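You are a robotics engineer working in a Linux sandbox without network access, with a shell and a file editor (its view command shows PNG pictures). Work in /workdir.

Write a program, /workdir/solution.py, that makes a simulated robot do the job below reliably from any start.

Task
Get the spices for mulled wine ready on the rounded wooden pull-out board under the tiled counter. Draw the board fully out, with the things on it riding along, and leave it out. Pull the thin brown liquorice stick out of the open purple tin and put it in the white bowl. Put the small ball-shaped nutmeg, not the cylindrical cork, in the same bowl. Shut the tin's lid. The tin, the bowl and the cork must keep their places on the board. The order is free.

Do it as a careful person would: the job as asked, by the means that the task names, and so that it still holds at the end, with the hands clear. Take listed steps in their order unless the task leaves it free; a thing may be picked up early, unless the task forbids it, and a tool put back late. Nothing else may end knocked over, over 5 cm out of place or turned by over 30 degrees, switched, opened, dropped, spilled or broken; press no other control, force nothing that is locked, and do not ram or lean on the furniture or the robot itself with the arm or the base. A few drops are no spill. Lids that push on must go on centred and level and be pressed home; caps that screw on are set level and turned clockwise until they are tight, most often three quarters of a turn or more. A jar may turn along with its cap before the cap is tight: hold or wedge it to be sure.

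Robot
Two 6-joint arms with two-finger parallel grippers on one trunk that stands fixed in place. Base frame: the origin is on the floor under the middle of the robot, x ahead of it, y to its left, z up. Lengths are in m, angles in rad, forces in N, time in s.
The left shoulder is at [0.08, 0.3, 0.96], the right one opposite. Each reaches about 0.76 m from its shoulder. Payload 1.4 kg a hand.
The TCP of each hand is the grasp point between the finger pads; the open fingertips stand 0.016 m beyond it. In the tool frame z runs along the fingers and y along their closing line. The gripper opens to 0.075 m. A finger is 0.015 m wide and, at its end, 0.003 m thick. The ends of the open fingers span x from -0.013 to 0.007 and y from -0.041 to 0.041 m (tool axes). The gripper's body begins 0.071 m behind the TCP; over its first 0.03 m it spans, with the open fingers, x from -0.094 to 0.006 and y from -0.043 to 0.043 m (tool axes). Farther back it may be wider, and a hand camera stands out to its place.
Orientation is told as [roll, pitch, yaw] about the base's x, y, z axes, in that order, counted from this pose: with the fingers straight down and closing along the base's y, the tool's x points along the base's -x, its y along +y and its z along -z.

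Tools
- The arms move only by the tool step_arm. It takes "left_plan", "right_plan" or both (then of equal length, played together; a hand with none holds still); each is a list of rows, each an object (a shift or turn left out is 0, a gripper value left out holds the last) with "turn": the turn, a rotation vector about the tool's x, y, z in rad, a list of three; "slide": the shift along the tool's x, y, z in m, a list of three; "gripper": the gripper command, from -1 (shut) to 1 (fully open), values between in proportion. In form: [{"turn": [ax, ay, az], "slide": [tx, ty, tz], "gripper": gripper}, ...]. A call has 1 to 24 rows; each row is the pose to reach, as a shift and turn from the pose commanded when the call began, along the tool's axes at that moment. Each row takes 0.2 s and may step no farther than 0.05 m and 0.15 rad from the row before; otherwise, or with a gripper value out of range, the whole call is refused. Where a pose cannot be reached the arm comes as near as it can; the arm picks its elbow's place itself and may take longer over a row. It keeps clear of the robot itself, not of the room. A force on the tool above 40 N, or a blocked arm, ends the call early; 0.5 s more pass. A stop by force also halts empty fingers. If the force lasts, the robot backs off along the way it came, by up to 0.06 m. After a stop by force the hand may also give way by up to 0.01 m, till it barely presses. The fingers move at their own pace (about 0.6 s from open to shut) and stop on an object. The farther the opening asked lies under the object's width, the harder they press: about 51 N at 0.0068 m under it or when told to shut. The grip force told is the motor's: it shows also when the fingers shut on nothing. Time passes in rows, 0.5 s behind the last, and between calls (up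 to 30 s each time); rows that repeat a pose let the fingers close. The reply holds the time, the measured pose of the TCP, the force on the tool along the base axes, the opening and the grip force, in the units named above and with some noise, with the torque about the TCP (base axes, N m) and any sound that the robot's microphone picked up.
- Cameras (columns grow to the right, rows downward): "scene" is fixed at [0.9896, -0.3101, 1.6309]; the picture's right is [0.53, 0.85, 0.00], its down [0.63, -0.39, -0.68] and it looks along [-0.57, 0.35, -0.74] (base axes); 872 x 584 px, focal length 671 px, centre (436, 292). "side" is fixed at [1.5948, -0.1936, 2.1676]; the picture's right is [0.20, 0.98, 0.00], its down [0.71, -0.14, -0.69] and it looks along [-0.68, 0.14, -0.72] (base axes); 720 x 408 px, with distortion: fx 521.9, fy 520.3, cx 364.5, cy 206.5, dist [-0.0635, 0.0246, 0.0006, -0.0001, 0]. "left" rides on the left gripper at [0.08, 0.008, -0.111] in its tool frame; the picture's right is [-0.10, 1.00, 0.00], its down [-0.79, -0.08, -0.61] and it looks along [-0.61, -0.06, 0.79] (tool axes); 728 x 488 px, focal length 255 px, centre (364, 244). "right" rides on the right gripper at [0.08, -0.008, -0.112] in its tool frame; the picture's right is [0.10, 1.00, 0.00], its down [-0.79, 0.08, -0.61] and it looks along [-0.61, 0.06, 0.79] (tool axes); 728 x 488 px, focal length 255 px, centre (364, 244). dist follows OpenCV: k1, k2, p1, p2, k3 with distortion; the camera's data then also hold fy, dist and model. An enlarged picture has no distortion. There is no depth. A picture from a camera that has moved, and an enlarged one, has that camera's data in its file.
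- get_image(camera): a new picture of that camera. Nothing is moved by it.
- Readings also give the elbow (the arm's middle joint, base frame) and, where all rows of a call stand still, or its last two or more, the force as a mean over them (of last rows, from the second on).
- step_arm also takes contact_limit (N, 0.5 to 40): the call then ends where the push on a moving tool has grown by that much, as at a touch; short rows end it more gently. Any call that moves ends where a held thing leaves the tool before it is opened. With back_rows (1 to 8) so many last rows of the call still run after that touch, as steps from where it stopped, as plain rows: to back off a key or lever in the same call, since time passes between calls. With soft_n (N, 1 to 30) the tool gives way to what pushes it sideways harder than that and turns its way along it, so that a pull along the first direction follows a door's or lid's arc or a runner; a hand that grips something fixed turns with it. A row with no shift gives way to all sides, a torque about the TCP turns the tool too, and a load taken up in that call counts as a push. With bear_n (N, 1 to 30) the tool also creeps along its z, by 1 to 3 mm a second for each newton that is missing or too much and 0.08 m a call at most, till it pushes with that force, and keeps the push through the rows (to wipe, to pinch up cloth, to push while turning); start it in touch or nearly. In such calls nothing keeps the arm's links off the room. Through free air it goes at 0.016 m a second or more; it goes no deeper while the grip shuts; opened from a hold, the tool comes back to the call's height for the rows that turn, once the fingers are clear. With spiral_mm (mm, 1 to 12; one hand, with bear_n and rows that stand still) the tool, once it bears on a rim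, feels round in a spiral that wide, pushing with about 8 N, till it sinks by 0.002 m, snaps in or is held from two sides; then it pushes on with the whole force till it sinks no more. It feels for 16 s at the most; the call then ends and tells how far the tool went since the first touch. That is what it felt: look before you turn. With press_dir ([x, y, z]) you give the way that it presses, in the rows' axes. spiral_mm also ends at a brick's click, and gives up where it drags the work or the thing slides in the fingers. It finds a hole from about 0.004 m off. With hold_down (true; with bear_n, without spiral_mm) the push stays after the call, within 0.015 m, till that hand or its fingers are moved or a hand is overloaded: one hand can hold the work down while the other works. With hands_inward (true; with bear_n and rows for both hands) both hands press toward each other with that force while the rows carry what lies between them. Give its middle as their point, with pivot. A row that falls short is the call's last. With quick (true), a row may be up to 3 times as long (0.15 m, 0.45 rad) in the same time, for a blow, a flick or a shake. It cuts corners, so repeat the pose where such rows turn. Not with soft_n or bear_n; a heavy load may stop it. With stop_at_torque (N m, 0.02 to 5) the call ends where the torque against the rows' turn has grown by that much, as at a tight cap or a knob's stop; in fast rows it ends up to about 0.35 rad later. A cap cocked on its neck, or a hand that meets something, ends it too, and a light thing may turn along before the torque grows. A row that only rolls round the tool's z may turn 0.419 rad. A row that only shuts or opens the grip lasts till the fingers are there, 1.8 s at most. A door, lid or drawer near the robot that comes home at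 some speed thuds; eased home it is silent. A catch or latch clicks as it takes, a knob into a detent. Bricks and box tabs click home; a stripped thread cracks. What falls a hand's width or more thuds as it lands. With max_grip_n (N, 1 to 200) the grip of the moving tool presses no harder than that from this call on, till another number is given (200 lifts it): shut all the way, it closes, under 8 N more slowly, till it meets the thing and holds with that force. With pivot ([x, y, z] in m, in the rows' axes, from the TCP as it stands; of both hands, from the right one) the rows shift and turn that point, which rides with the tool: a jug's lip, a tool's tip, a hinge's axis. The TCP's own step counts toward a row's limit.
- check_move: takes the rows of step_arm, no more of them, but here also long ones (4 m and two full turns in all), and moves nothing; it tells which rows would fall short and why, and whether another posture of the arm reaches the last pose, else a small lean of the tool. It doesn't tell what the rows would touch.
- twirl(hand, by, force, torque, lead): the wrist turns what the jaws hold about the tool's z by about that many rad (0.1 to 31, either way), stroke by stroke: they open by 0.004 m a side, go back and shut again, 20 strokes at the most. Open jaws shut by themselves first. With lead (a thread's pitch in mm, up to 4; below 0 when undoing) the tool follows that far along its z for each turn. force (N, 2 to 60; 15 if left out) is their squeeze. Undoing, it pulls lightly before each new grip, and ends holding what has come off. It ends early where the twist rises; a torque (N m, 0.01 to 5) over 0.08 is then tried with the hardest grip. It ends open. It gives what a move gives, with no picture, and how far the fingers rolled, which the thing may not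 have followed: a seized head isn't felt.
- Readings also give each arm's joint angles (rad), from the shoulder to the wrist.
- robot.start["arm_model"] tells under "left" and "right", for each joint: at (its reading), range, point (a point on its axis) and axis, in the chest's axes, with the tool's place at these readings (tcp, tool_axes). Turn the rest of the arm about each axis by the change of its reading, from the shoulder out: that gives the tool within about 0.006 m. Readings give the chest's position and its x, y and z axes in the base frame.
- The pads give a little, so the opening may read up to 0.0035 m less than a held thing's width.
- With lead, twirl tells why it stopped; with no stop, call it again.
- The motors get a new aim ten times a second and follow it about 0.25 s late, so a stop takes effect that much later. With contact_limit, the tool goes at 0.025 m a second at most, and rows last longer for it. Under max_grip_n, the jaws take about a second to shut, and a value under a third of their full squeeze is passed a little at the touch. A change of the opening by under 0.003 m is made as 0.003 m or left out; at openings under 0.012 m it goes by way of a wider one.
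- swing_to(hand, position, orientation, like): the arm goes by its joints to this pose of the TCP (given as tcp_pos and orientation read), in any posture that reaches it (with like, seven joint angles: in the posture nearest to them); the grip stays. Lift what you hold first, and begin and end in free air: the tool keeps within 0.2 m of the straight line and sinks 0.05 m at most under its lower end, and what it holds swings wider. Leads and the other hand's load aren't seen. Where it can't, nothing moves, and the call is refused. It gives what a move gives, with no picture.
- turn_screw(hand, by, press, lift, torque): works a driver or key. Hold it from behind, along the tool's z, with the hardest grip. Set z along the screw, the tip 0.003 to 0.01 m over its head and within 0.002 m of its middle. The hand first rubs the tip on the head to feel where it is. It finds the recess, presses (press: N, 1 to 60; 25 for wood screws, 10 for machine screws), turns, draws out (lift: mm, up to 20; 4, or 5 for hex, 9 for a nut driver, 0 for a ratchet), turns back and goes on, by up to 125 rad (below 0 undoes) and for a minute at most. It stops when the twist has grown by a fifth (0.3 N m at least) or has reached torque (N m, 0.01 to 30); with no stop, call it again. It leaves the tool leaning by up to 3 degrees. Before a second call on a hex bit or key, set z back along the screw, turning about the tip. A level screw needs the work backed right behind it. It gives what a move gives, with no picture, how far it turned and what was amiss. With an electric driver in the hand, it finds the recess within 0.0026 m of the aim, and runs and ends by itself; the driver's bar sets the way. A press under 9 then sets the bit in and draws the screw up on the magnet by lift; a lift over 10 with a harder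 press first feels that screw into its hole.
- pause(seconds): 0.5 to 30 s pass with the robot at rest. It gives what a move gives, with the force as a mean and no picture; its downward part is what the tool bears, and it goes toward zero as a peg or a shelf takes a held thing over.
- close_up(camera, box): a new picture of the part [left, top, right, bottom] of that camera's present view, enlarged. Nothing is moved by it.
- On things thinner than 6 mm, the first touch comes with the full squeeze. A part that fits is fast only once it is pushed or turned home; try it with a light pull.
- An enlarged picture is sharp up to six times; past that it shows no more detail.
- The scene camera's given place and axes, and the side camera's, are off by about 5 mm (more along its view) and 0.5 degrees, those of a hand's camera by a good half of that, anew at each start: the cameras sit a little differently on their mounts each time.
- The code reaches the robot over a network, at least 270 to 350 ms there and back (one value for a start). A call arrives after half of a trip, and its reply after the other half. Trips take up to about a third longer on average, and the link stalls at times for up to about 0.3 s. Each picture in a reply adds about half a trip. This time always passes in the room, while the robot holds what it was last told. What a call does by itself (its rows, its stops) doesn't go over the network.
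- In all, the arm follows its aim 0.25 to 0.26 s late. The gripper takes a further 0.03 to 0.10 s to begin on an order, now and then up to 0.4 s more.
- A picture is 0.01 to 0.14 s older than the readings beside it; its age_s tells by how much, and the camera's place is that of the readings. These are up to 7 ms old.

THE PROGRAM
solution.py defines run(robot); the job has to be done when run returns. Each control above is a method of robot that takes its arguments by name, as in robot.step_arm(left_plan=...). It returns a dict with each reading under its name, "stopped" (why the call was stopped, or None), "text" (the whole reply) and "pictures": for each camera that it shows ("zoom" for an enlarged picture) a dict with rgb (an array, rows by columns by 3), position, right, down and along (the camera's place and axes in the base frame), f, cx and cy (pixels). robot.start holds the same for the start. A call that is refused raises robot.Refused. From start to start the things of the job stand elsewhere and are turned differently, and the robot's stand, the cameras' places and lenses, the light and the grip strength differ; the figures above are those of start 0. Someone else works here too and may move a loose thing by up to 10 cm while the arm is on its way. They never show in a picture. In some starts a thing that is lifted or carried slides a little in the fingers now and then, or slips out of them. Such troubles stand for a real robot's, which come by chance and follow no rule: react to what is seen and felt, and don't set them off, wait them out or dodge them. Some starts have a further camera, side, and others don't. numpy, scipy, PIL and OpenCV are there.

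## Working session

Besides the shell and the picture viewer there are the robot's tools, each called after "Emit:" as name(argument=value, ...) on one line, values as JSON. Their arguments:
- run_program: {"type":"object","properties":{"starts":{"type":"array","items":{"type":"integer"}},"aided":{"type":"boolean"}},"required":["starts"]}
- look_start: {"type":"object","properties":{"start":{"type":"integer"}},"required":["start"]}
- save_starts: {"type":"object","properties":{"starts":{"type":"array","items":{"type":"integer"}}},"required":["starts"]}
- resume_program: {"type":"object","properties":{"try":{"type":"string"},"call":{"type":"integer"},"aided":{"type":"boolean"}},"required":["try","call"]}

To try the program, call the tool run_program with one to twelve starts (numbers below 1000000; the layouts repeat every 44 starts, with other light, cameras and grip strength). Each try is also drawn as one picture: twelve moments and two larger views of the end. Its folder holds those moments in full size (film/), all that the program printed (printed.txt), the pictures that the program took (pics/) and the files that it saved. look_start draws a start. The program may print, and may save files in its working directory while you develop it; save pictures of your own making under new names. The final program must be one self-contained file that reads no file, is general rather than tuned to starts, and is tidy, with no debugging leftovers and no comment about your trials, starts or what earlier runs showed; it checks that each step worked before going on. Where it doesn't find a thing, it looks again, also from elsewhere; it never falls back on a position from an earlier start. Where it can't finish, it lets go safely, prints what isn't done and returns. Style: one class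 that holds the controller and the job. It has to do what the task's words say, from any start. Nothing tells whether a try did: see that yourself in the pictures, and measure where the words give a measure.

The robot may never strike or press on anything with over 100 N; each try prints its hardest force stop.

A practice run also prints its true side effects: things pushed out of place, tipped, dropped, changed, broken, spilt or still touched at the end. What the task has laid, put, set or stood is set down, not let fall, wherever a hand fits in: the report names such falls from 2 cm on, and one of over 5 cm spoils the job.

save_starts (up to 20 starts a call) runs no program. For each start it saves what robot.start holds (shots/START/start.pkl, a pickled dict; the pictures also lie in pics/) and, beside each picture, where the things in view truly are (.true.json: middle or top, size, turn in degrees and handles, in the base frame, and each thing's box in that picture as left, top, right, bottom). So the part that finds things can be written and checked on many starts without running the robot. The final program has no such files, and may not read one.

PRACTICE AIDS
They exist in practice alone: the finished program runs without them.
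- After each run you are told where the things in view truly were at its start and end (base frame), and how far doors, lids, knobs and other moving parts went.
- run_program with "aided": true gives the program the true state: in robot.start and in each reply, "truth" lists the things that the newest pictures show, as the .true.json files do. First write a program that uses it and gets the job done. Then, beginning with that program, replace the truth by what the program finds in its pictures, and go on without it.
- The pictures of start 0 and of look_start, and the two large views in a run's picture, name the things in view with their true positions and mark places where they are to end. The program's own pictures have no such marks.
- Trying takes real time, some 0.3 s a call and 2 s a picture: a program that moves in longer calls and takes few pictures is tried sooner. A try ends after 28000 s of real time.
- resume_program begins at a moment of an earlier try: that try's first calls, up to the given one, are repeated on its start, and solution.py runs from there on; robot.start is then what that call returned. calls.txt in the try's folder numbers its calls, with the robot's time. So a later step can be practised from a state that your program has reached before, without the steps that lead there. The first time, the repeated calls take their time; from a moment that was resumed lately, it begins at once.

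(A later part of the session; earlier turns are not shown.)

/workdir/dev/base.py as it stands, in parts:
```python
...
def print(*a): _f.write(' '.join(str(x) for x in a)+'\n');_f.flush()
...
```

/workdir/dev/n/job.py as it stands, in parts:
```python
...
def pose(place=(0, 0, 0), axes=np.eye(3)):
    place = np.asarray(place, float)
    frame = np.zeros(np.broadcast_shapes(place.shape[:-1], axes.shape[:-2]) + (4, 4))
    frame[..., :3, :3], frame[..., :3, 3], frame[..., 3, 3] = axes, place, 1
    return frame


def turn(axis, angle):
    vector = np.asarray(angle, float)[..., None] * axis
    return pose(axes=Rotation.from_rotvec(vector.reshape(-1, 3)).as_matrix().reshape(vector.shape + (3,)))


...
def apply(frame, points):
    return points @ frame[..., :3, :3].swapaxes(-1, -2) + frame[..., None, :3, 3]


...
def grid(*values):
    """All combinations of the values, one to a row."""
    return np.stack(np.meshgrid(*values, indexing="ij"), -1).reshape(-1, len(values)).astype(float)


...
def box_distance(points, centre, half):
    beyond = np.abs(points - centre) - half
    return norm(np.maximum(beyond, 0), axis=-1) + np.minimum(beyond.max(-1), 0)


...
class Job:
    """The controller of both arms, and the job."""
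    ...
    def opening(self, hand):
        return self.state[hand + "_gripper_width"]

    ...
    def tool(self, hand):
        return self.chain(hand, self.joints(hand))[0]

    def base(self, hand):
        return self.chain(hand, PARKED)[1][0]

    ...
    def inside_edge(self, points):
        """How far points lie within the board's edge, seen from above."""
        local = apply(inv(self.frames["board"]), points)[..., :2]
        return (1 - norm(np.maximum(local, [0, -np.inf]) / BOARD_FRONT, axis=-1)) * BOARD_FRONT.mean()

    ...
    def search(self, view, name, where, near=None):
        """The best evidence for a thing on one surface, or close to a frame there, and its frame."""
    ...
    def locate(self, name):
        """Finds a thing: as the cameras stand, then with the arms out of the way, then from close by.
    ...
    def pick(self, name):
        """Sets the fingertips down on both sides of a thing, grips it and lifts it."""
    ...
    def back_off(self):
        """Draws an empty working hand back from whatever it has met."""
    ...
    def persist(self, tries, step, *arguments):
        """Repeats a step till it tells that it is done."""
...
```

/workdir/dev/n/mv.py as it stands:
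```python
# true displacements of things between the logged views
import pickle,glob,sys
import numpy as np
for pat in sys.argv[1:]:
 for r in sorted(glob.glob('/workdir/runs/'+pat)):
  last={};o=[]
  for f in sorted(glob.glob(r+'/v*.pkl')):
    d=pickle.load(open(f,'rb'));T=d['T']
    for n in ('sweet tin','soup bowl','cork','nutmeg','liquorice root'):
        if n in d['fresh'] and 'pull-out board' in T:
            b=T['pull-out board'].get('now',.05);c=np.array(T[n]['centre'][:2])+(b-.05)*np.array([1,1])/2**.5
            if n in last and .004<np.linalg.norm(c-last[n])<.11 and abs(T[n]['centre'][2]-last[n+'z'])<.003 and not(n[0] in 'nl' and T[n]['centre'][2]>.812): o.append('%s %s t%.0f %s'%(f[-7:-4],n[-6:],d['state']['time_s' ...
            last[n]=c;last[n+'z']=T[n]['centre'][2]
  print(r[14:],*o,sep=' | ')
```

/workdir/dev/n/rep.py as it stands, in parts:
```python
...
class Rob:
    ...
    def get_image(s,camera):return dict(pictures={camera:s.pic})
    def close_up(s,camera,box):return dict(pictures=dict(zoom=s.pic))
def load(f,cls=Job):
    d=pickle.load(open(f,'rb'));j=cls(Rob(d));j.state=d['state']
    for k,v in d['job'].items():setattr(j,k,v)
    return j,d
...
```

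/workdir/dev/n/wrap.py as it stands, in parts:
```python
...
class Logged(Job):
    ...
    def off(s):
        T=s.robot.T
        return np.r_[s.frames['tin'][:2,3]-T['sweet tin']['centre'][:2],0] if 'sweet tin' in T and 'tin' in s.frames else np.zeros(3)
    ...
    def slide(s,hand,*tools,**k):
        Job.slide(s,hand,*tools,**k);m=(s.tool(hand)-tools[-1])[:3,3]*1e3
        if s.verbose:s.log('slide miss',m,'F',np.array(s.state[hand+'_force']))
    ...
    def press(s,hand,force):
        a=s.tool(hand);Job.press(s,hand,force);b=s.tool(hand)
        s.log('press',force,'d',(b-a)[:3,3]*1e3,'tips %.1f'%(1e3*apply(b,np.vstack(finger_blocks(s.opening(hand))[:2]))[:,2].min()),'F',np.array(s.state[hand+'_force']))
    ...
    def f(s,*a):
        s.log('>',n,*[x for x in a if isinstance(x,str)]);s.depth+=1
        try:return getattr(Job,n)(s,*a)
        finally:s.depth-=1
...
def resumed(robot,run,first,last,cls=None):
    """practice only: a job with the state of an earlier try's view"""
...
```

```bash
cd /workdir/dev/n; export OMP_NUM_THREADS=1 OPENBLAS_NUM_THREADS=1; cp job.py job_v10.py; python3 mv.py '045_*' | awk 'NF>1'; grep -n "pick nutmeg" -A22 /workdir/runs/045_start108/log.txt | cut -c1-190; echo; grep -n "rec stick\|PRINT\|> " /workdir/runs/045_start106/log.txt | sed -n 1,30p | cut -c1-120
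```

```text
045_start102 | 029 e root t266 [88. 45.]
045_start104 | 013 et tin t120 [6. 1.]
045_start105 | 012 et tin t123 [4. 1.] | 028 e root t272 [78. 39.]
54:107 187.6  > pick nutmeg
55-107 187.6   plan right nutmeg board 13 tilt 22
56-107 187.6   bowlplan right 14
57-107 187.6   plan left nutmeg board 13 tilt 22
58-107 187.6   bowlplan left -inf
59-111 197.6   look#19 right 140/169 OK d [ 0.8  0.4 -1.1] [ 0.  -0.1 -0.5] err [ 0.9  0.5  0.   1.3  2.9 -1.9] [ 2.1  4.9 -0.1]
60-112 199.7   grip right 0.046 -> 0.0462 F [-0.3 -1.2 -0.1]
61-112 199.7   plan right nutmeg board 13 tilt 22
62-114 203.9   look#20 right 117/123 OK d [-0.5  0.2 -1.4] [-0.2  0.3  0.1] err [ 0.8  0.5 -0.1  1.7  2.8 -2. ] [ 2.6  6.2 -1.6]
63-114 203.9     rec nutmeg board nearn:0.60 nearc:0.00 tin:0.00 boa:0.60 nearc:0.00 err [-6. -3.  1.] 
64-119 213.0   press 2 d [ 2.   1.5 -6.9] tips 797.1 F [0.3 0.5 4.8]
65-120 215.1   grip right 0.000 -> 0.0210 F [ 0.1 -0.3  1. ]
66-120 215.1   grasp miss [-0.9  2.   5.2] [-0.1 -0.6  0. ]
67-122 218.4  > put_down right
68-122 218.4   bowlplan right 14
69-124 225.4   !! right stopped in row 8 (right hand): the held thing left the tool; the commanded pose is now the measured one ['heard: thud'] F [-0.2 -0.7  0.5]
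70-124 225.4  PRINT the right arm was stopped: stopped in row 8 (right hand): the held thing left the tool; the commanded pose is now the measured one
71-124 225.4  > back_off
72-125 226.7   grip right 0.020 -> 0.0199 F [-0.9 -0.3 -0.3]
73-126 228.5  > locate nutmeg
74-129 233.3   look#21 scene 110/110 True dtin [ 0. -0.] off [-4.8  5.1]
75-129 233.3     rec nutmeg bowl tin:0.00 bow:0.55 boa:0.21 err [ 9. -7. 15.] 
76-129 233.3  > locate stick

2:  4   5.1  > draw_board
12: 14  20.7   grip right 0.075 -> 0.0751 F [-0.1 -0.4 -0.2]
13: 24  37.2   grip right 0.000 -> 0.0301 F [-4.  -0.1  1.2]
15: 45  64.8   grip right 0.075 -> 0.0751 F [0.2 1.1 0.1]
17: 47  66.8  > keep_bowl
19: 51  75.9  > locate stick
21: 52  75.9     rec stick NO tin:0.34 boa:0.26  
23: 53  75.9     rec stick NO tin:0.32 boa:0.21  
25: 56  83.2     rec stick NO tin:0.00 boa:0.16  
27: 58  86.6     rec stick NO tin:0.00 boa:0.15  
29: 61  94.0     rec stick NO tin:0.03 boa:0.21  
31: 67 108.7     rec stick NO tin:0.00 boa:0.22  
33: 70 114.4     rec stick NO tin:0.00 boa:0.21  
35: 73 121.1     rec stick NO tin:0.01 boa:0.10  
37: 79 133.7     rec stick NO tin:0.00 boa:0.15  
39: 81 137.4     rec stick NO tin:0.00 boa:0.13  
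41: 84 144.9     rec stick NO tin:0.05 boa:0.20  
43: 90 158.4     rec stick NO tin:0.00 boa:0.22  
45: 92 163.2     rec stick NO tin:0.00 boa:0.22  
48: 96 171.3     rec stick NO tin:0.00 boa:0.08  
50:102 183.4     rec stick NO tin:0.00 boa:0.16  
52:105 187.4     rec stick NO tin:0.01 boa:0.21  
54:108 191.6     rec stick NO tin:0.00 boa:0.21  
56:117 210.4     rec stick NO tin:0.00 boa:0.20  
58:119 213.9     rec stick NO tin:0.00 boa:0.22  
60:121 215.9     rec stick NO tin:0.00 boa:0.20  
61:121 215.9  PRINT the stick is nowhere to be seen
62:121 215.9  > back_off
63:122 217.8   grip left 0.075 -> 0.0751 F [-0.1  1.   0.3]
64:123 219.8  > locate stick
```

```bash
cd /workdir; cat > solution.py <<'E'
import numpy as np, cv2
def run(robot):
    s=robot.start
    print(s['time_s'],s['right_tcp_pos'],s['right_orientation'],s['right_gripper_width'],s['right_grasp_force'])
    o=robot.close_up(camera='right',box=[244,170,484,330])
    cv2.imwrite('/workdir/dev/slip_%d.png'%round(s['time_s']),o['pictures']['zoom']['rgb'][...,::-1])
    tr=o['truth'];tr=tr['things'] if isinstance(tr,dict) else tr
    for t in tr:
        if t['name']=='nutmeg':print(t)
E
sed -n 118,127p runs/045_start108/calls.txt
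```

```text
118 210.1 s step_arm
119 213.0 s step_arm
120 215.1 s step_arm
121 217.2 s step_arm
122 218.4 s step_arm
123 222.5 s step_arm
124 225.4 s step_arm
125 226.7 s step_arm
126 228.5 s step_arm
127 231.0 s step_arm
```

Emit:
resume_program(try="045_start108", call=122, aided=true)

```text
start 108: the program ran to its end; ended at 219 s after 1 calls; force stops 0; side effects: nutmeg is still touched; picture: runs/046_start108/film.png
truly, at the start (base frame, m): pull-out board middle [0.799, 0.215, 0.786], slid to 0.05 (shut 0.0, open 0.2); liquorice root middle [0.601, 0.177, 0.809], turned -45.0 degrees; soup bowl middle [0.699, -0.058, 0.83], turned 131.0 degrees; nutmeg middle [0.512, 0.099, 0.809], turned 54.0 degrees; sweet tin lid middle [0.55, 0.125, 0.918], turned to 110.0 degrees (shut 0.0, open 110.0); sweet tin middle [0.605, 0.18, 0.832], turned 135.0 degrees
truly, at the end (base frame, m): pull-out board middle [0.693, 0.109, 0.786], slid to 0.2 (shut 0.0, open 0.2); liquorice root middle [0.431, -0.097, 0.805], turned -42.0 degrees; soup bowl middle [0.593, -0.164, 0.83], turned 131.0 degrees; nutmeg middle [0.398, -0.009, 0.873], turned 51.0 degrees; sweet tin lid middle [0.499, 0.074, 0.868], turned to -0.0 degrees (shut 0.0, open 110.0); sweet tin middle [0.498, 0.074, 0.832], turned 135.0 degrees; cork middle [0.689, -0.088, 0.821], turned -45.0 degrees
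truly, parts that move: pull-out board slides from 0 (shut) to 200 (open) mm: 50 at the start, 50 to 200 on the way, 200 at the end; sweet tin lid turns from 0 (shut) to 110 (open) degrees: 110 at the start, 0 to 110 on the way, -0 at the end
218.4 [0.3859, -0.0078, 0.887] [0.208, -0.352, -0.054] 0.021 25.0
{'name': 'nutmeg', 'centre': [0.398, -0.009, 0.873], 'size': [0.026, 0.02, 0.019], 'yaw': 51.0, 'tilt': 11, 'foot_top_z': [0.861, 0.884]}
```

Emit:
resume_program(try="045_start108", call=123, aided=true)

```text
start 108: the program ran to its end; ended at 223 s after 1 calls; force stops 0; side effects: nutmeg is still touched; picture: runs/047_start108/film.png
truly, at the start (base frame, m): pull-out board middle [0.799, 0.215, 0.786], slid to 0.05 (shut 0.0, open 0.2); liquorice root middle [0.601, 0.177, 0.809], turned -45.0 degrees; soup bowl middle [0.699, -0.058, 0.83], turned 131.0 degrees; nutmeg middle [0.512, 0.099, 0.809], turned 54.0 degrees; sweet tin lid middle [0.55, 0.125, 0.918], turned to 110.0 degrees (shut 0.0, open 110.0); sweet tin middle [0.605, 0.18, 0.832], turned 135.0 degrees
truly, at the end (base frame, m): pull-out board middle [0.693, 0.109, 0.786], slid to 0.2 (shut 0.0, open 0.2); liquorice root middle [0.431, -0.097, 0.805], turned -42.0 degrees; soup bowl middle [0.593, -0.164, 0.83], turned 131.0 degrees; nutmeg middle [0.463, -0.066, 0.912], turned 34.0 degrees; sweet tin lid middle [0.499, 0.074, 0.868], turned to -0.0 degrees (shut 0.0, open 110.0); sweet tin middle [0.498, 0.074, 0.832], turned 135.0 degrees; cork middle [0.689, -0.088, 0.821], turned -45.0 degrees
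truly, parts that move: pull-out board slides from 0 (shut) to 200 (open) mm: 50 at the start, 50 to 200 on the way, 200 at the end; sweet tin lid turns from 0 (shut) to 110 (open) degrees: 110 at the start, -0 to 110 on the way, -0 at the end
222.5 [0.4529, -0.065, 0.9243] [0.218, -0.379, -0.358] 0.021 25.2
{'name': 'nutmeg', 'centre': [0.463, -0.066, 0.912], 'size': [0.026, 0.02, 0.019], 'yaw': 34.0, 'tilt': 10, 'foot_top_z': [0.9, 0.923]}
```

```bash
cd /workdir; python3 -c "
import cv2,glob,numpy as np
ims=[cv2.imread(f) for f in sorted(glob.glob('dev/slip_*.png'))]
cv2.imwrite('dev/a.png',np.hstack(ims))"
cat > solution.py <<'E'
import numpy as np, cv2
def run(robot):
    s=robot.start
    print(s['text'][:1500])
E
```

```text
(no output)
```

View /workdir/dev/a.png

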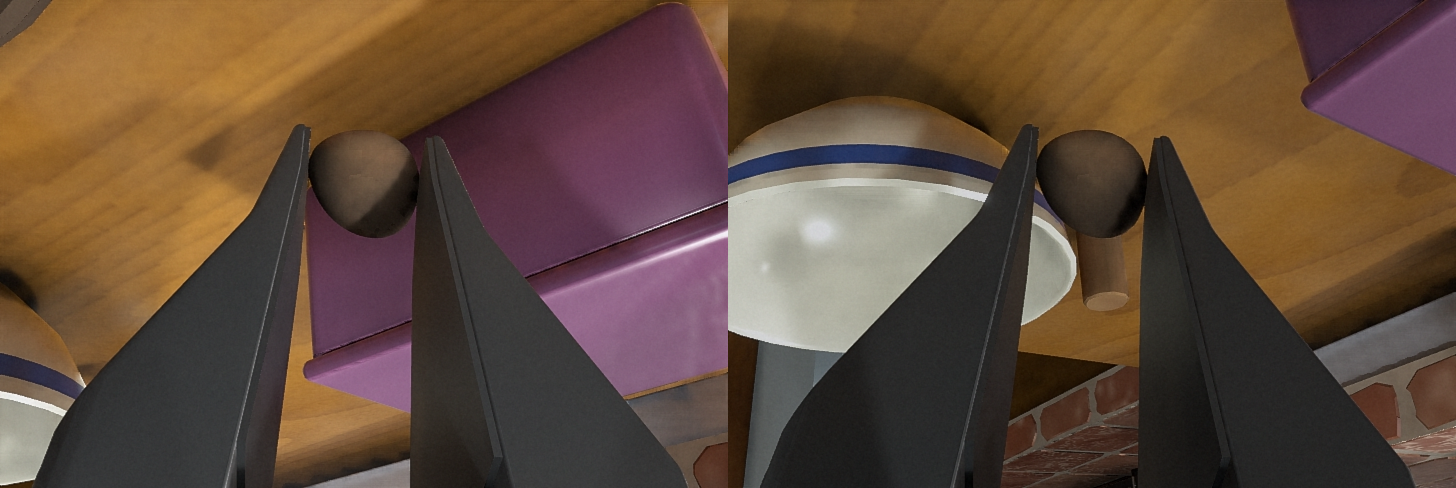

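Emit:
resume_program(try="045_start108", call=124, aided=true)

```text
start 108: the program ran to its end; ended at 225 s after 0 calls; force stops 0; side effects: nutmeg is still touched; picture: runs/048_start108/film.png
truly, at the start (base frame, m): pull-out board middle [0.799, 0.215, 0.786], slid to 0.05 (shut 0.0, open 0.2); liquorice root middle [0.601, 0.177, 0.809], turned -45.0 degrees; soup bowl middle [0.699, -0.058, 0.83], turned 131.0 degrees; nutmeg middle [0.512, 0.099, 0.809], turned 54.0 degrees; sweet tin lid middle [0.55, 0.125, 0.918], turned to 110.0 degrees (shut 0.0, open 110.0); sweet tin middle [0.605, 0.18, 0.832], turned 135.0 degrees
truly, at the end (base frame, m): pull-out board middle [0.693, 0.109, 0.786], slid to 0.2 (shut 0.0, open 0.2); liquorice root middle [0.431, -0.097, 0.805], turned -42.0 degrees; soup bowl middle [0.593, -0.164, 0.83], turned 131.0 degrees; nutmeg middle [0.535, -0.125, 0.938], turned 28.0 degrees; sweet tin lid middle [0.499, 0.074, 0.868], turned to -0.0 degrees (shut 0.0, open 110.0); cork middle [0.689, -0.088, 0.821], turned -45.0 degrees; sweet tin middle [0.498, 0.074, 0.832], turned 135.0 degrees
truly, parts that move: pull-out board slides from 0 (shut) to 200 (open) mm: 50 at the start, 50 to 200 on the way, 200 at the end; sweet tin lid turns from 0 (shut) to 110 (open) degrees: 110 at the start, -0 to 110 on the way, -0 at the end
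time_s: 224.9
left_tcp_pos: [0.2795, 0.4342, 0.9817]
left_orientation: [-0.012, -0.234, 0.543]
left_force: [1.1, 0.6, -0.4]
left_torque: [-0.05, 0.0, -0.05]
left_gripper_width: 0.0231
left_grasp_force: 0.1
left_joint angles: [-0.557, -0.106, 0.0, 1.904, 1.108, 1.557, -0.012]
left_elbow: [0.0531, 0.2959, 1.223]
right_tcp_pos: [0.5249, -0.125, 0.9501]
right_orientation: [0.265, -0.422, -0.479]
right_force: [-8.5, -1.8, -1.8]
right_torque: [-0.05, 0.03, -0.07]
right_gripper_width: 0.021
right_grasp_force: 25.0
right_joint angles: [0.339, 0.562, 0.0, 1.26, 0.834, 1.679, 0.733]
right_elbow: [0.212, -0.247, 1.1831]
right joints allow a turn about the tool's z of: [1.222, -2.793]
chest position: [0.0001, -0.0001, 0.96]
chest axes: [[1.0, 0.0, 0.0], [0.0, 1.0, 0.0], [0.0, 0.0, 1.0]]
```

```bash
cd /workdir; cat > solution.py <<'E'
import numpy as np, cv2
def run(robot):
    def show(tag,o):print(tag,o['time_s'],o['right_tcp_pos'],o['right_gripper_width'],o['right_grasp_force'],o['stopped'])
    show('pause',robot.pause(seconds=3))
    for k in range(12):
        s=1 if k%2==0 else -1
        o=robot.step_arm(right_plan=[{'slide':[-s*.007*r,0,0]} for r in range(1,9)]);show(k,o)
        if o['stopped']:break
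E
```

```text
(no output)
```

Emit:
resume_program(try="045_start108", call=124, aided=true)

```text
start 108: the program ran to its end; ended at 259 s after 13 calls; force stops 0; side effects: nutmeg is still touched; picture: runs/049_start108/film.png
truly, at the start (base frame, m): pull-out board middle [0.799, 0.215, 0.786], slid to 0.05 (shut 0.0, open 0.2); liquorice root middle [0.601, 0.177, 0.809], turned -45.0 degrees; soup bowl middle [0.699, -0.058, 0.83], turned 131.0 degrees; nutmeg middle [0.512, 0.099, 0.809], turned 54.0 degrees; sweet tin lid middle [0.55, 0.125, 0.918], turned to 110.0 degrees (shut 0.0, open 110.0); sweet tin middle [0.605, 0.18, 0.832], turned 135.0 degrees
truly, at the end (base frame, m): pull-out board middle [0.693, 0.109, 0.786], slid to 0.2 (shut 0.0, open 0.2); liquorice root middle [0.431, -0.097, 0.805], turned -42.0 degrees; soup bowl middle [0.593, -0.164, 0.83], turned 131.0 degrees; nutmeg middle [0.545, -0.134, 0.929], turned -15.0 degrees; sweet tin lid middle [0.499, 0.074, 0.868], turned to -0.0 degrees (shut 0.0, open 110.0); cork middle [0.689, -0.088, 0.821], turned -45.0 degrees; sweet tin middle [0.498, 0.074, 0.832], turned 135.0 degrees
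truly, parts that move: pull-out board slides from 0 (shut) to 200 (open) mm: 50 at the start, 50 to 200 on the way, 200 at the end; sweet tin lid turns from 0 (shut) to 110 (open) degrees: 110 at the start, -0 to 110 on the way, -0 at the end
pause 228.8 [0.5251, -0.1251, 0.9503] 0.021 24.5 None
0 231.3 [0.5716, -0.1478, 0.9747] 0.021 24.5 None
1 233.8 [0.5281, -0.1269, 0.9417] 0.0164 24.5 None
2 236.3 [0.5716, -0.1474, 0.9739] 0.0164 25.1 None
3 238.7 [0.5284, -0.1266, 0.9419] 0.0164 25.5 None
4 241.2 [0.5715, -0.1481, 0.9743] 0.0164 25.4 None
5 243.7 [0.527, -0.1277, 0.9422] 0.0164 24.8 None
6 246.1 [0.5721, -0.1487, 0.9743] 0.0164 24.6 None
7 248.6 [0.5273, -0.1274, 0.9421] 0.0164 25.3 None
8 251.1 [0.5709, -0.1477, 0.9742] 0.0164 25.6 None
9 253.5 [0.5274, -0.1274, 0.9423] 0.0164 25.0 None
10 256.0 [0.5723, -0.148, 0.9749] 0.0164 25.3 None
11 258.5 [0.5279, -0.1272, 0.9421] 0.0164 25.5 None
```

```bash
cd /workdir/dev/n; export OMP_NUM_THREADS=1 OPENBLAS_NUM_THREADS=1; cat > og.py <<'E'
# opening at the grip and at the release, with the nutmeg's true axis against the closing line
import glob,re,sys,pickle,numpy as np
from scipy.spatial.transform import Rotation as R
for pat in sys.argv[1:]:
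  for r in sorted(glob.glob('/workdir/runs/'+pat)):
    try:L=open(r+'/log.txt').read().split('\n')
    except:continue
    o=[];name=None;g=None;last=None
    for l in L:
        m=re.search(r'> pick (\w+)',l)
        if m:name=m[1];g=None
        m=re.search(r'look#(\d+) (right|left)',l)
        if m:last=(int(m[1]),m[2])
        m=re.search(r'grip (\w+) ([\d.]+) -> ([\d.]+)',l)
        if m and name=='nutmeg':
            if float(m[2])==0 and g is None:
                g=float(m[3]);a=''
                try:
                    d=pickle.load(open(r+'/v%03d.pkl'%last[0],'rb'));t=d['T']['nutmeg']
                    y=R.from_euler('xyz',d['state'][last[1]+'_orientation']).apply([0,1,0])
                    a='%2.0f'%abs((t['yaw']-np.degrees(np.arctan2(y[1],y[0]))+90)%180-90)+' %s'%[round(s*1e3) for s in t['size']]
                except Exception as e:a='?'
            elif g:
                o.append('%s ax %s  %.1f->%.0f%s'%(r[14:],a,g*1e3,float(m[2])*1e3-14,' <<<' if abs(float(m[2])-.014-g)>.0012 else ''));name=None
    for x in o:print(x)
E
python3 og.py '02[1-9]*' '03[34]*' '04[245]*' | sort -k3,3n | cut -c1-70 | awk '{printf "%-62s", $0; if (NR%2==0) print ""}'
```

```text
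029_start53 ax  0 [26, 20, 19]  23.8->24                      025_start28 ax  1 [26, 20, 19]  23.7->24                      
044_start97 ax  1 [26, 20, 19]  23.5->23                      021_start3 ax  2 [26, 20, 19]  24.2->24                       
029_start72 ax  2 [26, 20, 19]  23.7->24                      021_start17 ax  3 [26, 20, 19]  24.0->24                      
034_start55 ax  5 [26, 20, 19]  23.8->24                      044_start98 ax  6 [26, 20, 19]  24.0->24                      
044_start99 ax  6 [26, 20, 19]  24.1->24                      045_start99 ax  6 [26, 20, 19]  24.1->24                      
029_start49 ax  7 [26, 20, 19]  23.8->24                      045_start101 ax  7 [26, 20, 19]  23.1->23                     
029_start57 ax  8 [26, 20, 19]  23.0->23                      034_start74 ax  8 [26, 20, 19]  23.9->24                      
021_start11 ax 10 [26, 20, 19]  23.6->23                      044_start95 ax 12 [26, 20, 19]  24.1->24                      
034_start51 ax 13 [26, 20, 19]  23.9->24                      034_start61 ax 13 [26, 20, 19]  23.5->23                      
021_start15 ax 14 [26, 20, 19]  23.4->23                      021_start25 ax 14 [26, 20, 19]  22.4->22                      
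029_start69 ax 14 [26, 20, 19]  22.5->22                      042_start62 ax 14 [26, 20, 19]  23.9->24                      
045_start102 ax 15 [26, 20, 19]  21.8->22                     045_start103 ax 15 [26, 20, 19]  23.4->23                     
034_start115 ax 18 [26, 20, 19]  24.1->24                     034_start62 ax 18 [26, 20, 19]  23.9->24                      
045_start106 ax 18 [26, 20, 19]  23.8->24                     044_start91 ax 19 [26, 20, 19]  23.3->23                      
025_start18 ax 20 [26, 20, 19]  23.7->24                      025_start31 ax 21 [26, 20, 19]  23.0->22                      
029_start71 ax 21 [26, 20, 19]  22.8->23                      025_start27 ax 22 [26, 20, 19]  24.0->24                      
045_start105 ax 27 [26, 20, 19]  23.0->23                     034_start65 ax 28 [26, 20, 19]  21.0->21                      
045_start109 ax 28 [26, 20, 19]  21.1->21                     029_start66 ax 32 [26, 20, 19]  21.1->21                      
044_start90 ax 33 [26, 20, 19]  21.9->22                      034_start64 ax 37 [26, 20, 19]  19.6->18 <<<                  
045_start108 ax 37 [26, 20, 19]  21.0->6 <<<                  044_start92 ax 41 [26, 20, 19]  22.8->23                      
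044_start96 ax 43 [26, 20, 19]  19.8->20                      021_start20 ax 44 [26, 20, 19]  21.8->22                      
025_start20 ax 44 [26, 20, 19]  21.9->22                      029_start46 ax 47 [26, 20, 19]  21.8->22                      
045_start110 ax 49 [26, 20, 19]  19.4->19                     025_start29 ax 51 [26, 20, 19]  21.5->21                      
034_start68 ax 51 [26, 20, 19]  20.0->20                      021_start21 ax 52 [26, 20, 19]  21.3->21                      
021_start24 ax 52 [26, 20, 19]  20.0->20                      025_start24 ax 52 [26, 20, 19]  20.0->20                      
034_start70 ax 58 [26, 20, 19]  19.1->19                      029_start16 ax 59 [26, 20, 19]  19.2->19                      
044_start89 ax 59 [26, 20, 19]  17.7->18                      045_start104 ax 59 [26, 20, 19]  19.8->20                     
029_start60 ax 60 [26, 20, 19]  18.6->19                      034_start75 ax 60 [26, 20, 19]  18.8->19                      
021_start0 ax 61 [26, 20, 19]  17.8->18                       021_start16 ax 61 [26, 20, 19]  19.4->19                      
025_start30 ax 61 [26, 20, 19]  19.0->19                      034_start63 ax 61 [26, 20, 19]  19.2->19                      
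045_start107 ax 61 [26, 20, 19]  19.5->20                     045_start100 ax 63 [26, 20, 19]  19.9->18 <<<                 
021_start19 ax 64 [26, 20, 19]  17.8->18                      044_start94 ax 71 [26, 20, 19]  17.7->18                      
025_start23 ax 72 [26, 20, 19]  18.5->19                      021_start23 ax 73 [26, 20, 19]  18.5->18                      
044_start88 ax 73 [26, 20, 19]  17.9->18                      044_start93 ax 75 [26, 20, 19]  17.7->18                      
029_start45 ax 79 [26, 20, 19]  18.0->18                      029_start54 ax 86 [26, 20, 19]  17.4->17                      
025_start7 ax 87 [26, 20, 19]  17.8->18                       025_start26 ax 90 [26, 20, 19]  18.1->18                      
```

```bash
cd /workdir; grep -n "look#1[6-9]\|lid#" runs/045_start108/log.txt | cut -c1-80; cat > dev/n/ex.py <<'E'
# practice only: many picks and long carries of the nutmeg
from wrap import *
class Ex(Assisted):
    F=25
    def grip(s,hand,o,force=200):Job.grip(s,hand,o,s.F if force!=200 else force)
    def truth(s,hand):
        s.robot.get_image(camera=hand);t=s.robot.T['nutmeg'];T=s.tool(hand)
        ax=abs((t['yaw']-np.degrees(np.arctan2(T[1,1],T[0,1]))+90)%180-90)
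        return 'ax %2.0f at %s'%(ax,(apply(inv(T),np.array([t['centre']])+s.off())[0]*1e3).round())
def experiment(robot,run,view,forces,n=16,wig=14):
    j=resumed(robot,run,3,view,Ex);j.working=None;g=np.random.default_rng(1);j.hand_for=lambda name:'right';h='right'
    robot.get_image(camera='scene')
    for c in range(n):
        j.F=forces[c%len(forces)]
        try:
            j.locate('nutmeg');j.pick('nutmeg');top=j.tool(h);o=j.opening(h);msg='F %2d open %.1f %s'%(j.F,o*1e3,j.truth(h));t0=j.state['time_s']
            for k in range(wig):
                j.slide(h,pose([.03*(-1)**k,-.03*(-1)**k,0])@top,pace=.014)
                if abs(j.opening(h)-o)>.0004:o=j.opening(h);msg+=' | t%.0f %.1f'%(j.state['time_s']-t0,o*1e3)
            j.slide(h,top);msg+=' | end t%.0f '%(j.state['time_s']-t0)+j.truth(h)
            low=pose(top[:3,3]-.052*Z+[.008,0,0])@turn(Z,g.uniform(.4,.8))@pose(axes=top[:3,:3])
            j.slide(h,pose(.04*Z)@low,low);j.press(h,1);f=j.tool(h)@j.held[1];j.grip(h,j.opening(h)+.016)
            j.held=None;j.things['nutmeg']=pose([f[0,3],f[1,3],.8105]);j.slide(h,pose(.06*Z)@j.tool(h))
        except RuntimeError as e:
            msg=locals().get('msg','')+' !!! t%.0f '%(j.state['time_s']-locals().get('t0',0))+str(e)[-70:];j.back_off()
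        builtins.print(c,msg);msg=''
        if j.robot.T['nutmeg']['centre'][2]<.7:break
E
cat > solution.py <<'E'
import sys; sys.path.insert(0, '/workdir/dev/n')
from ex import *
def run(robot): experiment(robot,'045_start108',18,[25,8],20)
E
```

```text
44: 89 149.2   lid#15 110 110.0
45: 93 156.8   look#16 right 155/164 OK d [ 0.1 -0.7  1. ] [-0.2 -0.1 -0.3] err 
50:106 187.6   lid#17 0 -0.0
52:107 187.6   look#18 scene 110/110 True dtin [0.2 0.4] off [-4.8  5.1]
59:111 197.6   look#19 right 140/169 OK d [ 0.8  0.4 -1.1] [ 0.  -0.1 -0.5] err 
109:166 295.5   lid#31 0 -0.0
```

Emit:
resume_program(try="045_start108", call=106, aided=true)

```text
start 108: the program ran to its end; ended at 1183 s after 547 calls; force stops 0; side effects: none; picture: runs/050_start108/film.png
truly, at the start (base frame, m): pull-out board middle [0.799, 0.215, 0.786], slid to 0.05 (shut 0.0, open 0.2); liquorice root middle [0.601, 0.177, 0.809], turned -45.0 degrees; soup bowl middle [0.699, -0.058, 0.83], turned 131.0 degrees; nutmeg middle [0.512, 0.099, 0.809], turned 54.0 degrees; sweet tin lid middle [0.55, 0.125, 0.918], turned to 110.0 degrees (shut 0.0, open 110.0); sweet tin middle [0.605, 0.18, 0.832], turned 135.0 degrees
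truly, at the end (base frame, m): pull-out board middle [0.693, 0.109, 0.786], slid to 0.1998 (shut 0.0, open 0.2); liquorice root middle [0.431, -0.097, 0.805], turned -42.0 degrees; soup bowl middle [0.593, -0.164, 0.83], turned 131.0 degrees; nutmeg middle [0.452, 0.11, 0.809], turned -121.0 degrees; sweet tin lid middle [0.52, 0.067, 0.868], turned to -0.0 degrees (shut 0.0, open 110.0); sweet tin middle [0.519, 0.067, 0.832], turned 141.0 degrees; cork middle [0.69, -0.088, 0.821], turned -45.0 degrees
truly, parts that move: pull-out board slides from 0 (shut) to 200 (open) mm: 50 at the start, 50 to 200 on the way, 199.8 at the end; sweet tin lid turns from 0 (shut) to 110 (open) degrees: 110 at the start, 0 to 110 on the way, -0 at the end
0 F 25 open 20.6 ax 44 at [-5.  4. 10.] | t7 19.9 | end t32 ax 51 at [-5.  4. 10.]
1 F  8 open 22.7 ax 26 at [-6.  3. 11.] | t10 21.7 | t15 21.3 | end t31 ax 36 at [-8.  5. 11.]
2 F 25 open 23.8 ax  9 at [-6.  2. 10.] | t19 23.1 | end t31 ax  5 at [-6.  3. 10.]
3 F  8 open 24.1 ax  2 at [-4.  0.  8.] | end t31 ax  2 at [-4.  2.  9.]
4 F 25 open 21.0 ax 58 at [-1.  0.  7.] !!! t19 e held thing left the tool; the commanded pose is now the measured one
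5 F  8 open 20.6 ax 64 at [-7. -1. 13.] | end t34 ax 64 at [-4.  1. 12.]
6 F 25 open 20.6 ax 53 at [-7. -1. 11.] | end t31 ax 55 at [-6.  1. 10.]
7  !!! t65 the right hand doesn't hold the nutmeg
8  !!! t112 the right hand doesn't hold the nutmeg
9  !!! t166 the right hand doesn't hold the nutmeg
10  !!! t216 the right hand doesn't hold the nutmeg
11  !!! t266 the nutmeg isn't where the right hand can take it
12  !!! t292 the right hand doesn't hold the nutmeg
13  !!! t356 the right hand doesn't hold the nutmeg
14  !!! t410 the nutmeg isn't where the right hand can take it
15  !!! t439 the nutmeg isn't where the right hand can take it
16  !!! t466 the nutmeg isn't where the right hand can take it
17  !!! t496 the nutmeg isn't where the right hand can take it
18  !!! t526 the nutmeg isn't where the right hand can take it
19  !!! t559 the right hand doesn't hold the nutmeg
```

```bash
cd /workdir; grep -n "" runs/050_start108/log.txt | awk -F: '$1>=118 && $1<=175' | grep -v "look#\|bowlplan" | cut -c1-150; cat >> dev/n/ex.py <<'E'

def experiment2(robot,run,view,forces,n=16,wig=24,lift=.035):
    j=resumed(robot,run,3,view,Ex);j.working=None;g=np.random.default_rng(2);h='right';j.hand_for=lambda name:h
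    robot.get_image(camera='scene');j.persist(3,j.bring,'stick','bowl')
    sp=apply(j.frames['board'],grid(np.arange(-.1,.26,.01),np.arange(-.28,.28,.01),[.06]));sp=sp[norm((sp-j.base(h))[:,:2],axis=1)<.55]
    room=np.minimum(np.minimum(norm((sp-j.frames['bowl'][:3,3])[:,:2],axis=1)-.07,box_distance(apply(inv(j.frames['tin']),sp),0,[*TIN_HALF,1])),j.inside_edge(sp))
    spot=sp[room.argmax()]*[1,1,0]+.8105*Z;builtins.print(spot*1e3,room.max());res=[]
    for c in range(n):
        j.F=forces[c%len(forces)];msg='';t0=None
        try:
            j.locate('nutmeg');j.pick('nutmeg');T=j.tool(h);top=pose(spot+lift*Z-(T@j.held[1])[:3,3])@T
            o=j.opening(h);t0=j.state['time_s'];msg='F%2d %.1f %s'%(j.F,o*1e3,j.truth(h));j.slide(h,top)
            for k in range(wig):
                j.slide(h,pose([.015*(-1)**k,-.015*(-1)**k,0])@top,pace=.004)
                if abs(j.opening(h)-o)>.0003:o=j.opening(h);msg+='|t%.0f %.1f'%(j.state['time_s']-t0,o*1e3)
            j.slide(h,top);msg+='|end t%.0f '%(j.state['time_s']-t0)+j.truth(h)
            low=pose(spot+.005*Z)@turn(Z,g.uniform(.4,.8))@pose(-spot-lift*Z)@top
            j.slide(h,pose(.02*Z)@low,low);j.press(h,1);f=j.tool(h)@j.held[1];j.grip(h,j.opening(h)+.016)
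            j.held=None;j.things['nutmeg']=pose([f[0,3],f[1,3],.8105]);j.slide(h,pose(.06*Z)@j.tool(h))
        except RuntimeError as e:
            msg+=' !!! '+('LOST t%.0f'%(j.state['time_s']-t0) if t0 else str(e)[-40:]);j.back_off()
        builtins.print(c,msg)
        if j.robot.T['nutmeg']['centre'][2]<.7:break
E
cat > solution.py <<'E'
import sys; sys.path.insert(0, '/workdir/dev/n')
from ex import *
def run(robot): experiment2(robot,'045_start108',18,[25,8,60],36)
E
```

```text
118:308 753.0  > pick nutmeg
119:309 755.1   plan right nutmeg board 8 tilt 47
120:311 761.7   travel right gap 17 (ends 65 17) miss [-2.3  3.8  1.9]
122:313 762.8     rec nutmeg board nearn:0.40 nearc:0.00 err [-17.   7.   1.] 
123:313 762.8   plan right nutmeg board 12 tilt 29
125:316 768.1     rec nutmeg board nearn:0.45 nearc:0.00 tin:0.00 bow:0.00 boa:0.45 err [-10.   3.   1.] 
126:316 768.1   plan right nutmeg board 10 tilt 35
127:317 772.0   travel right gap 24 (ends 35 24) miss [ 1.5  0.3 -0.4]
129:318 772.0     rec nutmeg board nearn:0.45 nearc:0.00 tin:0.00 bow:0.00 boa:0.45 err [-11.   4.   1.] 
130:325 783.4   press 2 d [  0.9   0.7 -13. ] tips 796.7 F [-0.5  0.5  4.6]
131:326 787.0   grasp miss [2.3 6.2 6.9] [-1.4 -0.4  0.8]
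132:326 787.0  > back_off
133:328 790.2  > locate nutmeg
134:331 798.8   travel right gap 22 (ends 22 153) miss [-1.7  0.2 -3.7]
136:332 798.8     rec nutmeg NO tin:0.01 bow:-0.25 boa:0.22  
138:333 798.8     rec nutmeg NO tin:0.02 bow:-0.22 boa:0.16  
140:337 806.8     rec nutmeg NO tin:0.02 bow:0.00 boa:0.44  
142:339 809.9     rec nutmeg NO tin:0.04 bow:0.00 boa:0.21  
144:342 815.0     rec nutmeg board tin:0.01 bow:0.00 boa:0.49 nearc:0.17 err [-9. -1.  1.] 
145:342 815.0  > pick nutmeg
146:343 817.1   plan right nutmeg board 7 tilt 50
147:344 821.4   travel right gap 16 (ends 49 16) miss [-2.3  1.9 10.5]
149:346 822.5     rec nutmeg board nearn:0.35 nearc:0.00 err [-14.   4.   1.] 
150:354 834.6   press 2 d [  0.4   1.4 -12.6] tips 798.6 F [-3.6 -4.8  4.2]
151:355 837.3   grasp miss [2.9 4.7 2.7] [-0.8 -0.6  1. ]
152:355 837.3  > back_off
153:357 840.4  > locate nutmeg
154:360 849.3   travel right gap 14 (ends 14 153) miss [-3.5 -0.  -3.4]
156:361 849.3     rec nutmeg NO tin:0.01 bow:-0.25 boa:0.19  
158:362 849.3     rec nutmeg NO tin:0.02 bow:-0.24 boa:0.16  
160:366 857.1     rec nutmeg NO tin:0.00 bow:0.00 boa:0.35  
162:368 860.0     rec nutmeg NO tin:0.09 bow:0.00 boa:0.17  
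164:371 865.1     rec nutmeg board tin:0.02 bow:0.00 boa:0.45 nearc:0.20 err [-7. -3.  1.] 
165:371 865.1  > pick nutmeg
166:372 867.1   plan right nutmeg board 6 tilt 57
167:373 871.7   travel right gap 12 (ends 47 12) miss [-1.8  3.1  8.5]
169:375 872.8     rec nutmeg board nearn:0.30 nearc:0.00 err [-20.   8.   1.] 
170:375 872.8   WRONG nutmeg
171:375 872.8   plan right nutmeg board 11 tilt 35
172:376 877.2   travel right gap 18 (ends 18 28) miss [ 3.1 -2.3  0.3]
174:377 877.2     rec nutmeg board nearn:0.35 nearc:0.00 tin:0.00 bow:0.00 boa:0.35 err [-9.  3.  1.] 
175:377 877.2   plan right nutmeg board 7 tilt 50
```

Emit:
resume_program(try="045_start108", call=106, aided=true)

```text
start 108: the program ran to its end; ended at 4985 s after 2426 calls; force stops 0; side effects: none; picture: runs/051_start108/film.png
truly, at the start (base frame, m): pull-out board middle [0.799, 0.215, 0.786], slid to 0.05 (shut 0.0, open 0.2); liquorice root middle [0.601, 0.177, 0.809], turned -45.0 degrees; soup bowl middle [0.699, -0.058, 0.83], turned 131.0 degrees; nutmeg middle [0.512, 0.099, 0.809], turned 54.0 degrees; sweet tin lid middle [0.55, 0.125, 0.918], turned to 110.0 degrees (shut 0.0, open 110.0); sweet tin middle [0.605, 0.18, 0.832], turned 135.0 degrees
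truly, at the end (base frame, m): pull-out board middle [0.694, 0.11, 0.786], slid to 0.1983 (shut 0.0, open 0.2); liquorice root middle [0.597, -0.164, 0.817], turned -13.0 degrees; soup bowl middle [0.594, -0.163, 0.83], turned 131.0 degrees; nutmeg middle [0.457, -0.071, 0.809], turned -142.0 degrees; sweet tin lid middle [0.5, 0.076, 0.868], turned to -0.0 degrees (shut 0.0, open 110.0); sweet tin middle [0.5, 0.075, 0.832], turned 135.0 degrees; cork middle [0.691, -0.087, 0.821], turned -45.0 degrees
truly, parts that move: pull-out board slides from 0 (shut) to 200 (open) mm: 50 at the start, 50 to 200 on the way, 198.3 at the end; sweet tin lid turns from 0 (shut) to 110 (open) degrees: 110 at the start, -0 to 110 on the way, -0 at the end
x 53 at [-3.  4.  9.]
1 F 8 23.4 ax 26 at [ 1.  5. 10.]|end t104 ax 26 at [ 0.  5. 10.]
2 F60 23.1 ax  4 at [-1.  4.  9.]|end t103 ax  5 at [-1.  5.  8.]
3 F25 21.7 ax 47 at [-1.  4.  9.]|end t104 ax 49 at [-2.  6.  9.]
4 F 8 18.5 ax 80 at [-2.  5.  9.]|end t103 ax 80 at [-1.  7.  9.]
5 F60 17.8 ax 62 at [-0.  3.  9.]|t9 16.8|t67 16.4|end t102 ax 76 at [-2.  7. 12.]
6 F25 19.9 ax 43 at [-3.  3. 10.]|t102 19.2|end t104 ax 50 at [-2.  5. 10.]
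7 F 8 22.4 ax 23 at [0. 3. 8.]|end t103 ax 25 at [1. 6. 8.]
8 F60 22.0 ax  6 at [-5.  2. 12.]|end t104 ax 11 at [-3.  4. 10.]
9 F25 23.1 ax 20 at [-2.  4. 10.]|end t102 ax 21 at [-1.  6.  9.]
10 F 8 20.3 ax 66 at [-3.  2. 10.]|t59 19.9|t64 20.3|t72 19.9|t97 18.5|end t102 ax 82 at [-0.  5.  9.]
11 F60 17.1 ax 74 at [-3.  4. 10.]|end t104 ax 75 at [-3.  5.  9.]
12 F25 17.8 ax 64 at [-6.  5. 11.]|end t103 ax 65 at [-6.  7. 12.]
13  !!! e commanded pose is now the measured one
14 F60 16.8 ax 65 at [-5.  4. 12.]|end t104 ax 65 at [-6.  6. 11.]
15 F25 22.4 ax 27 at [-1.  4.  9.]|end t103 ax 27 at [0. 6. 9.]
16 F 8 24.5 ax  7 at [-2.  3. 10.]|end t103 ax  9 at [-2.  6.  9.]
17 F60 20.6 ax 47 at [-0.  3.  9.]|end t102 ax 51 at [0. 5. 9.]
18 F25 17.5 ax 82 at [-1.  5.  9.]|end t103 ax 83 at [-1.  7.  9.]
19 F 8 21.0 ax 46 at [-0.  3.  9.]|t5 19.9|end t104 ax 49 at [-1.  5.  9.]
20 F60 21.0 ax 21 at [-3.  2. 12.]|t43 20.6|t93 20.3|end t103 ax 25 at [-4.  3. 10.]
21 F25 23.1 ax  2 at [-3.  4. 10.]|end t104 ax  2 at [-2.  5. 10.]
22 F 8 23.1 ax 34 at [-3.  4. 10.]|t79 21.0|end t102 ax 40 at [-1.  5. 12.]
23 F60 17.1 ax 78 at [-5.  3. 10.]|end t102 ax 79 at [-4.  4.  9.]
24 F25 17.8 ax 70 at [-3.  5. 10.]|end t103 ax 71 at [-2.  5. 10.]
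25 F 8 22.7 ax 33 at [-2.  5. 10.]|t93 22.4|t97 22.0|end t103 ax 43 at [-3.  7. 10.]
26 F60 22.4 ax 14 at [-1.  4.  9.]|t46 22.0|end t103 ax 22 at [-1.  6.  9.]
27 F25 23.8 ax 23 at [-2.  4. 11.]|end t103 ax 23 at [-4.  6.  9.]
28 F 8 21.0 ax 62 at [-4.  3. 11.]|t38 20.6|end t102 ax 64 at [-4.  5. 10.]
29 F60 16.8 ax 77 at [-1.  4. 10.]|t38 16.4|end t103 ax 80 at [-1.  6. 11.]
30 F25 18.9 ax 60 at [0. 1. 9.]|t34 17.5|end t102 ax 79 at [1. 4. 9.]
31 F 8 18.9 ax 65 at [-3.  2. 11.]|t17 18.5|t63 17.8|end t102 ax 71 at [-2.  4. 11.]
32 F60 18.9 ax 45 at [-3.  3. 10.]|t9 16.1|t51 15.7|end t104 ax 71 at [-5.  6. 13.]
33 F25 22.0 ax 27 at [-1.  3.  9.] !!! LOST t16
34 F 8 23.4 ax 30 at [-4.  3. 12.]|end t103 ax 30 at [-4.  5. 10.]
35 F60 15.4 ax 82 at [-5.  5. 12.]|t101 15.0|end t102 ax 83 at [-4.  6. 11.]
```

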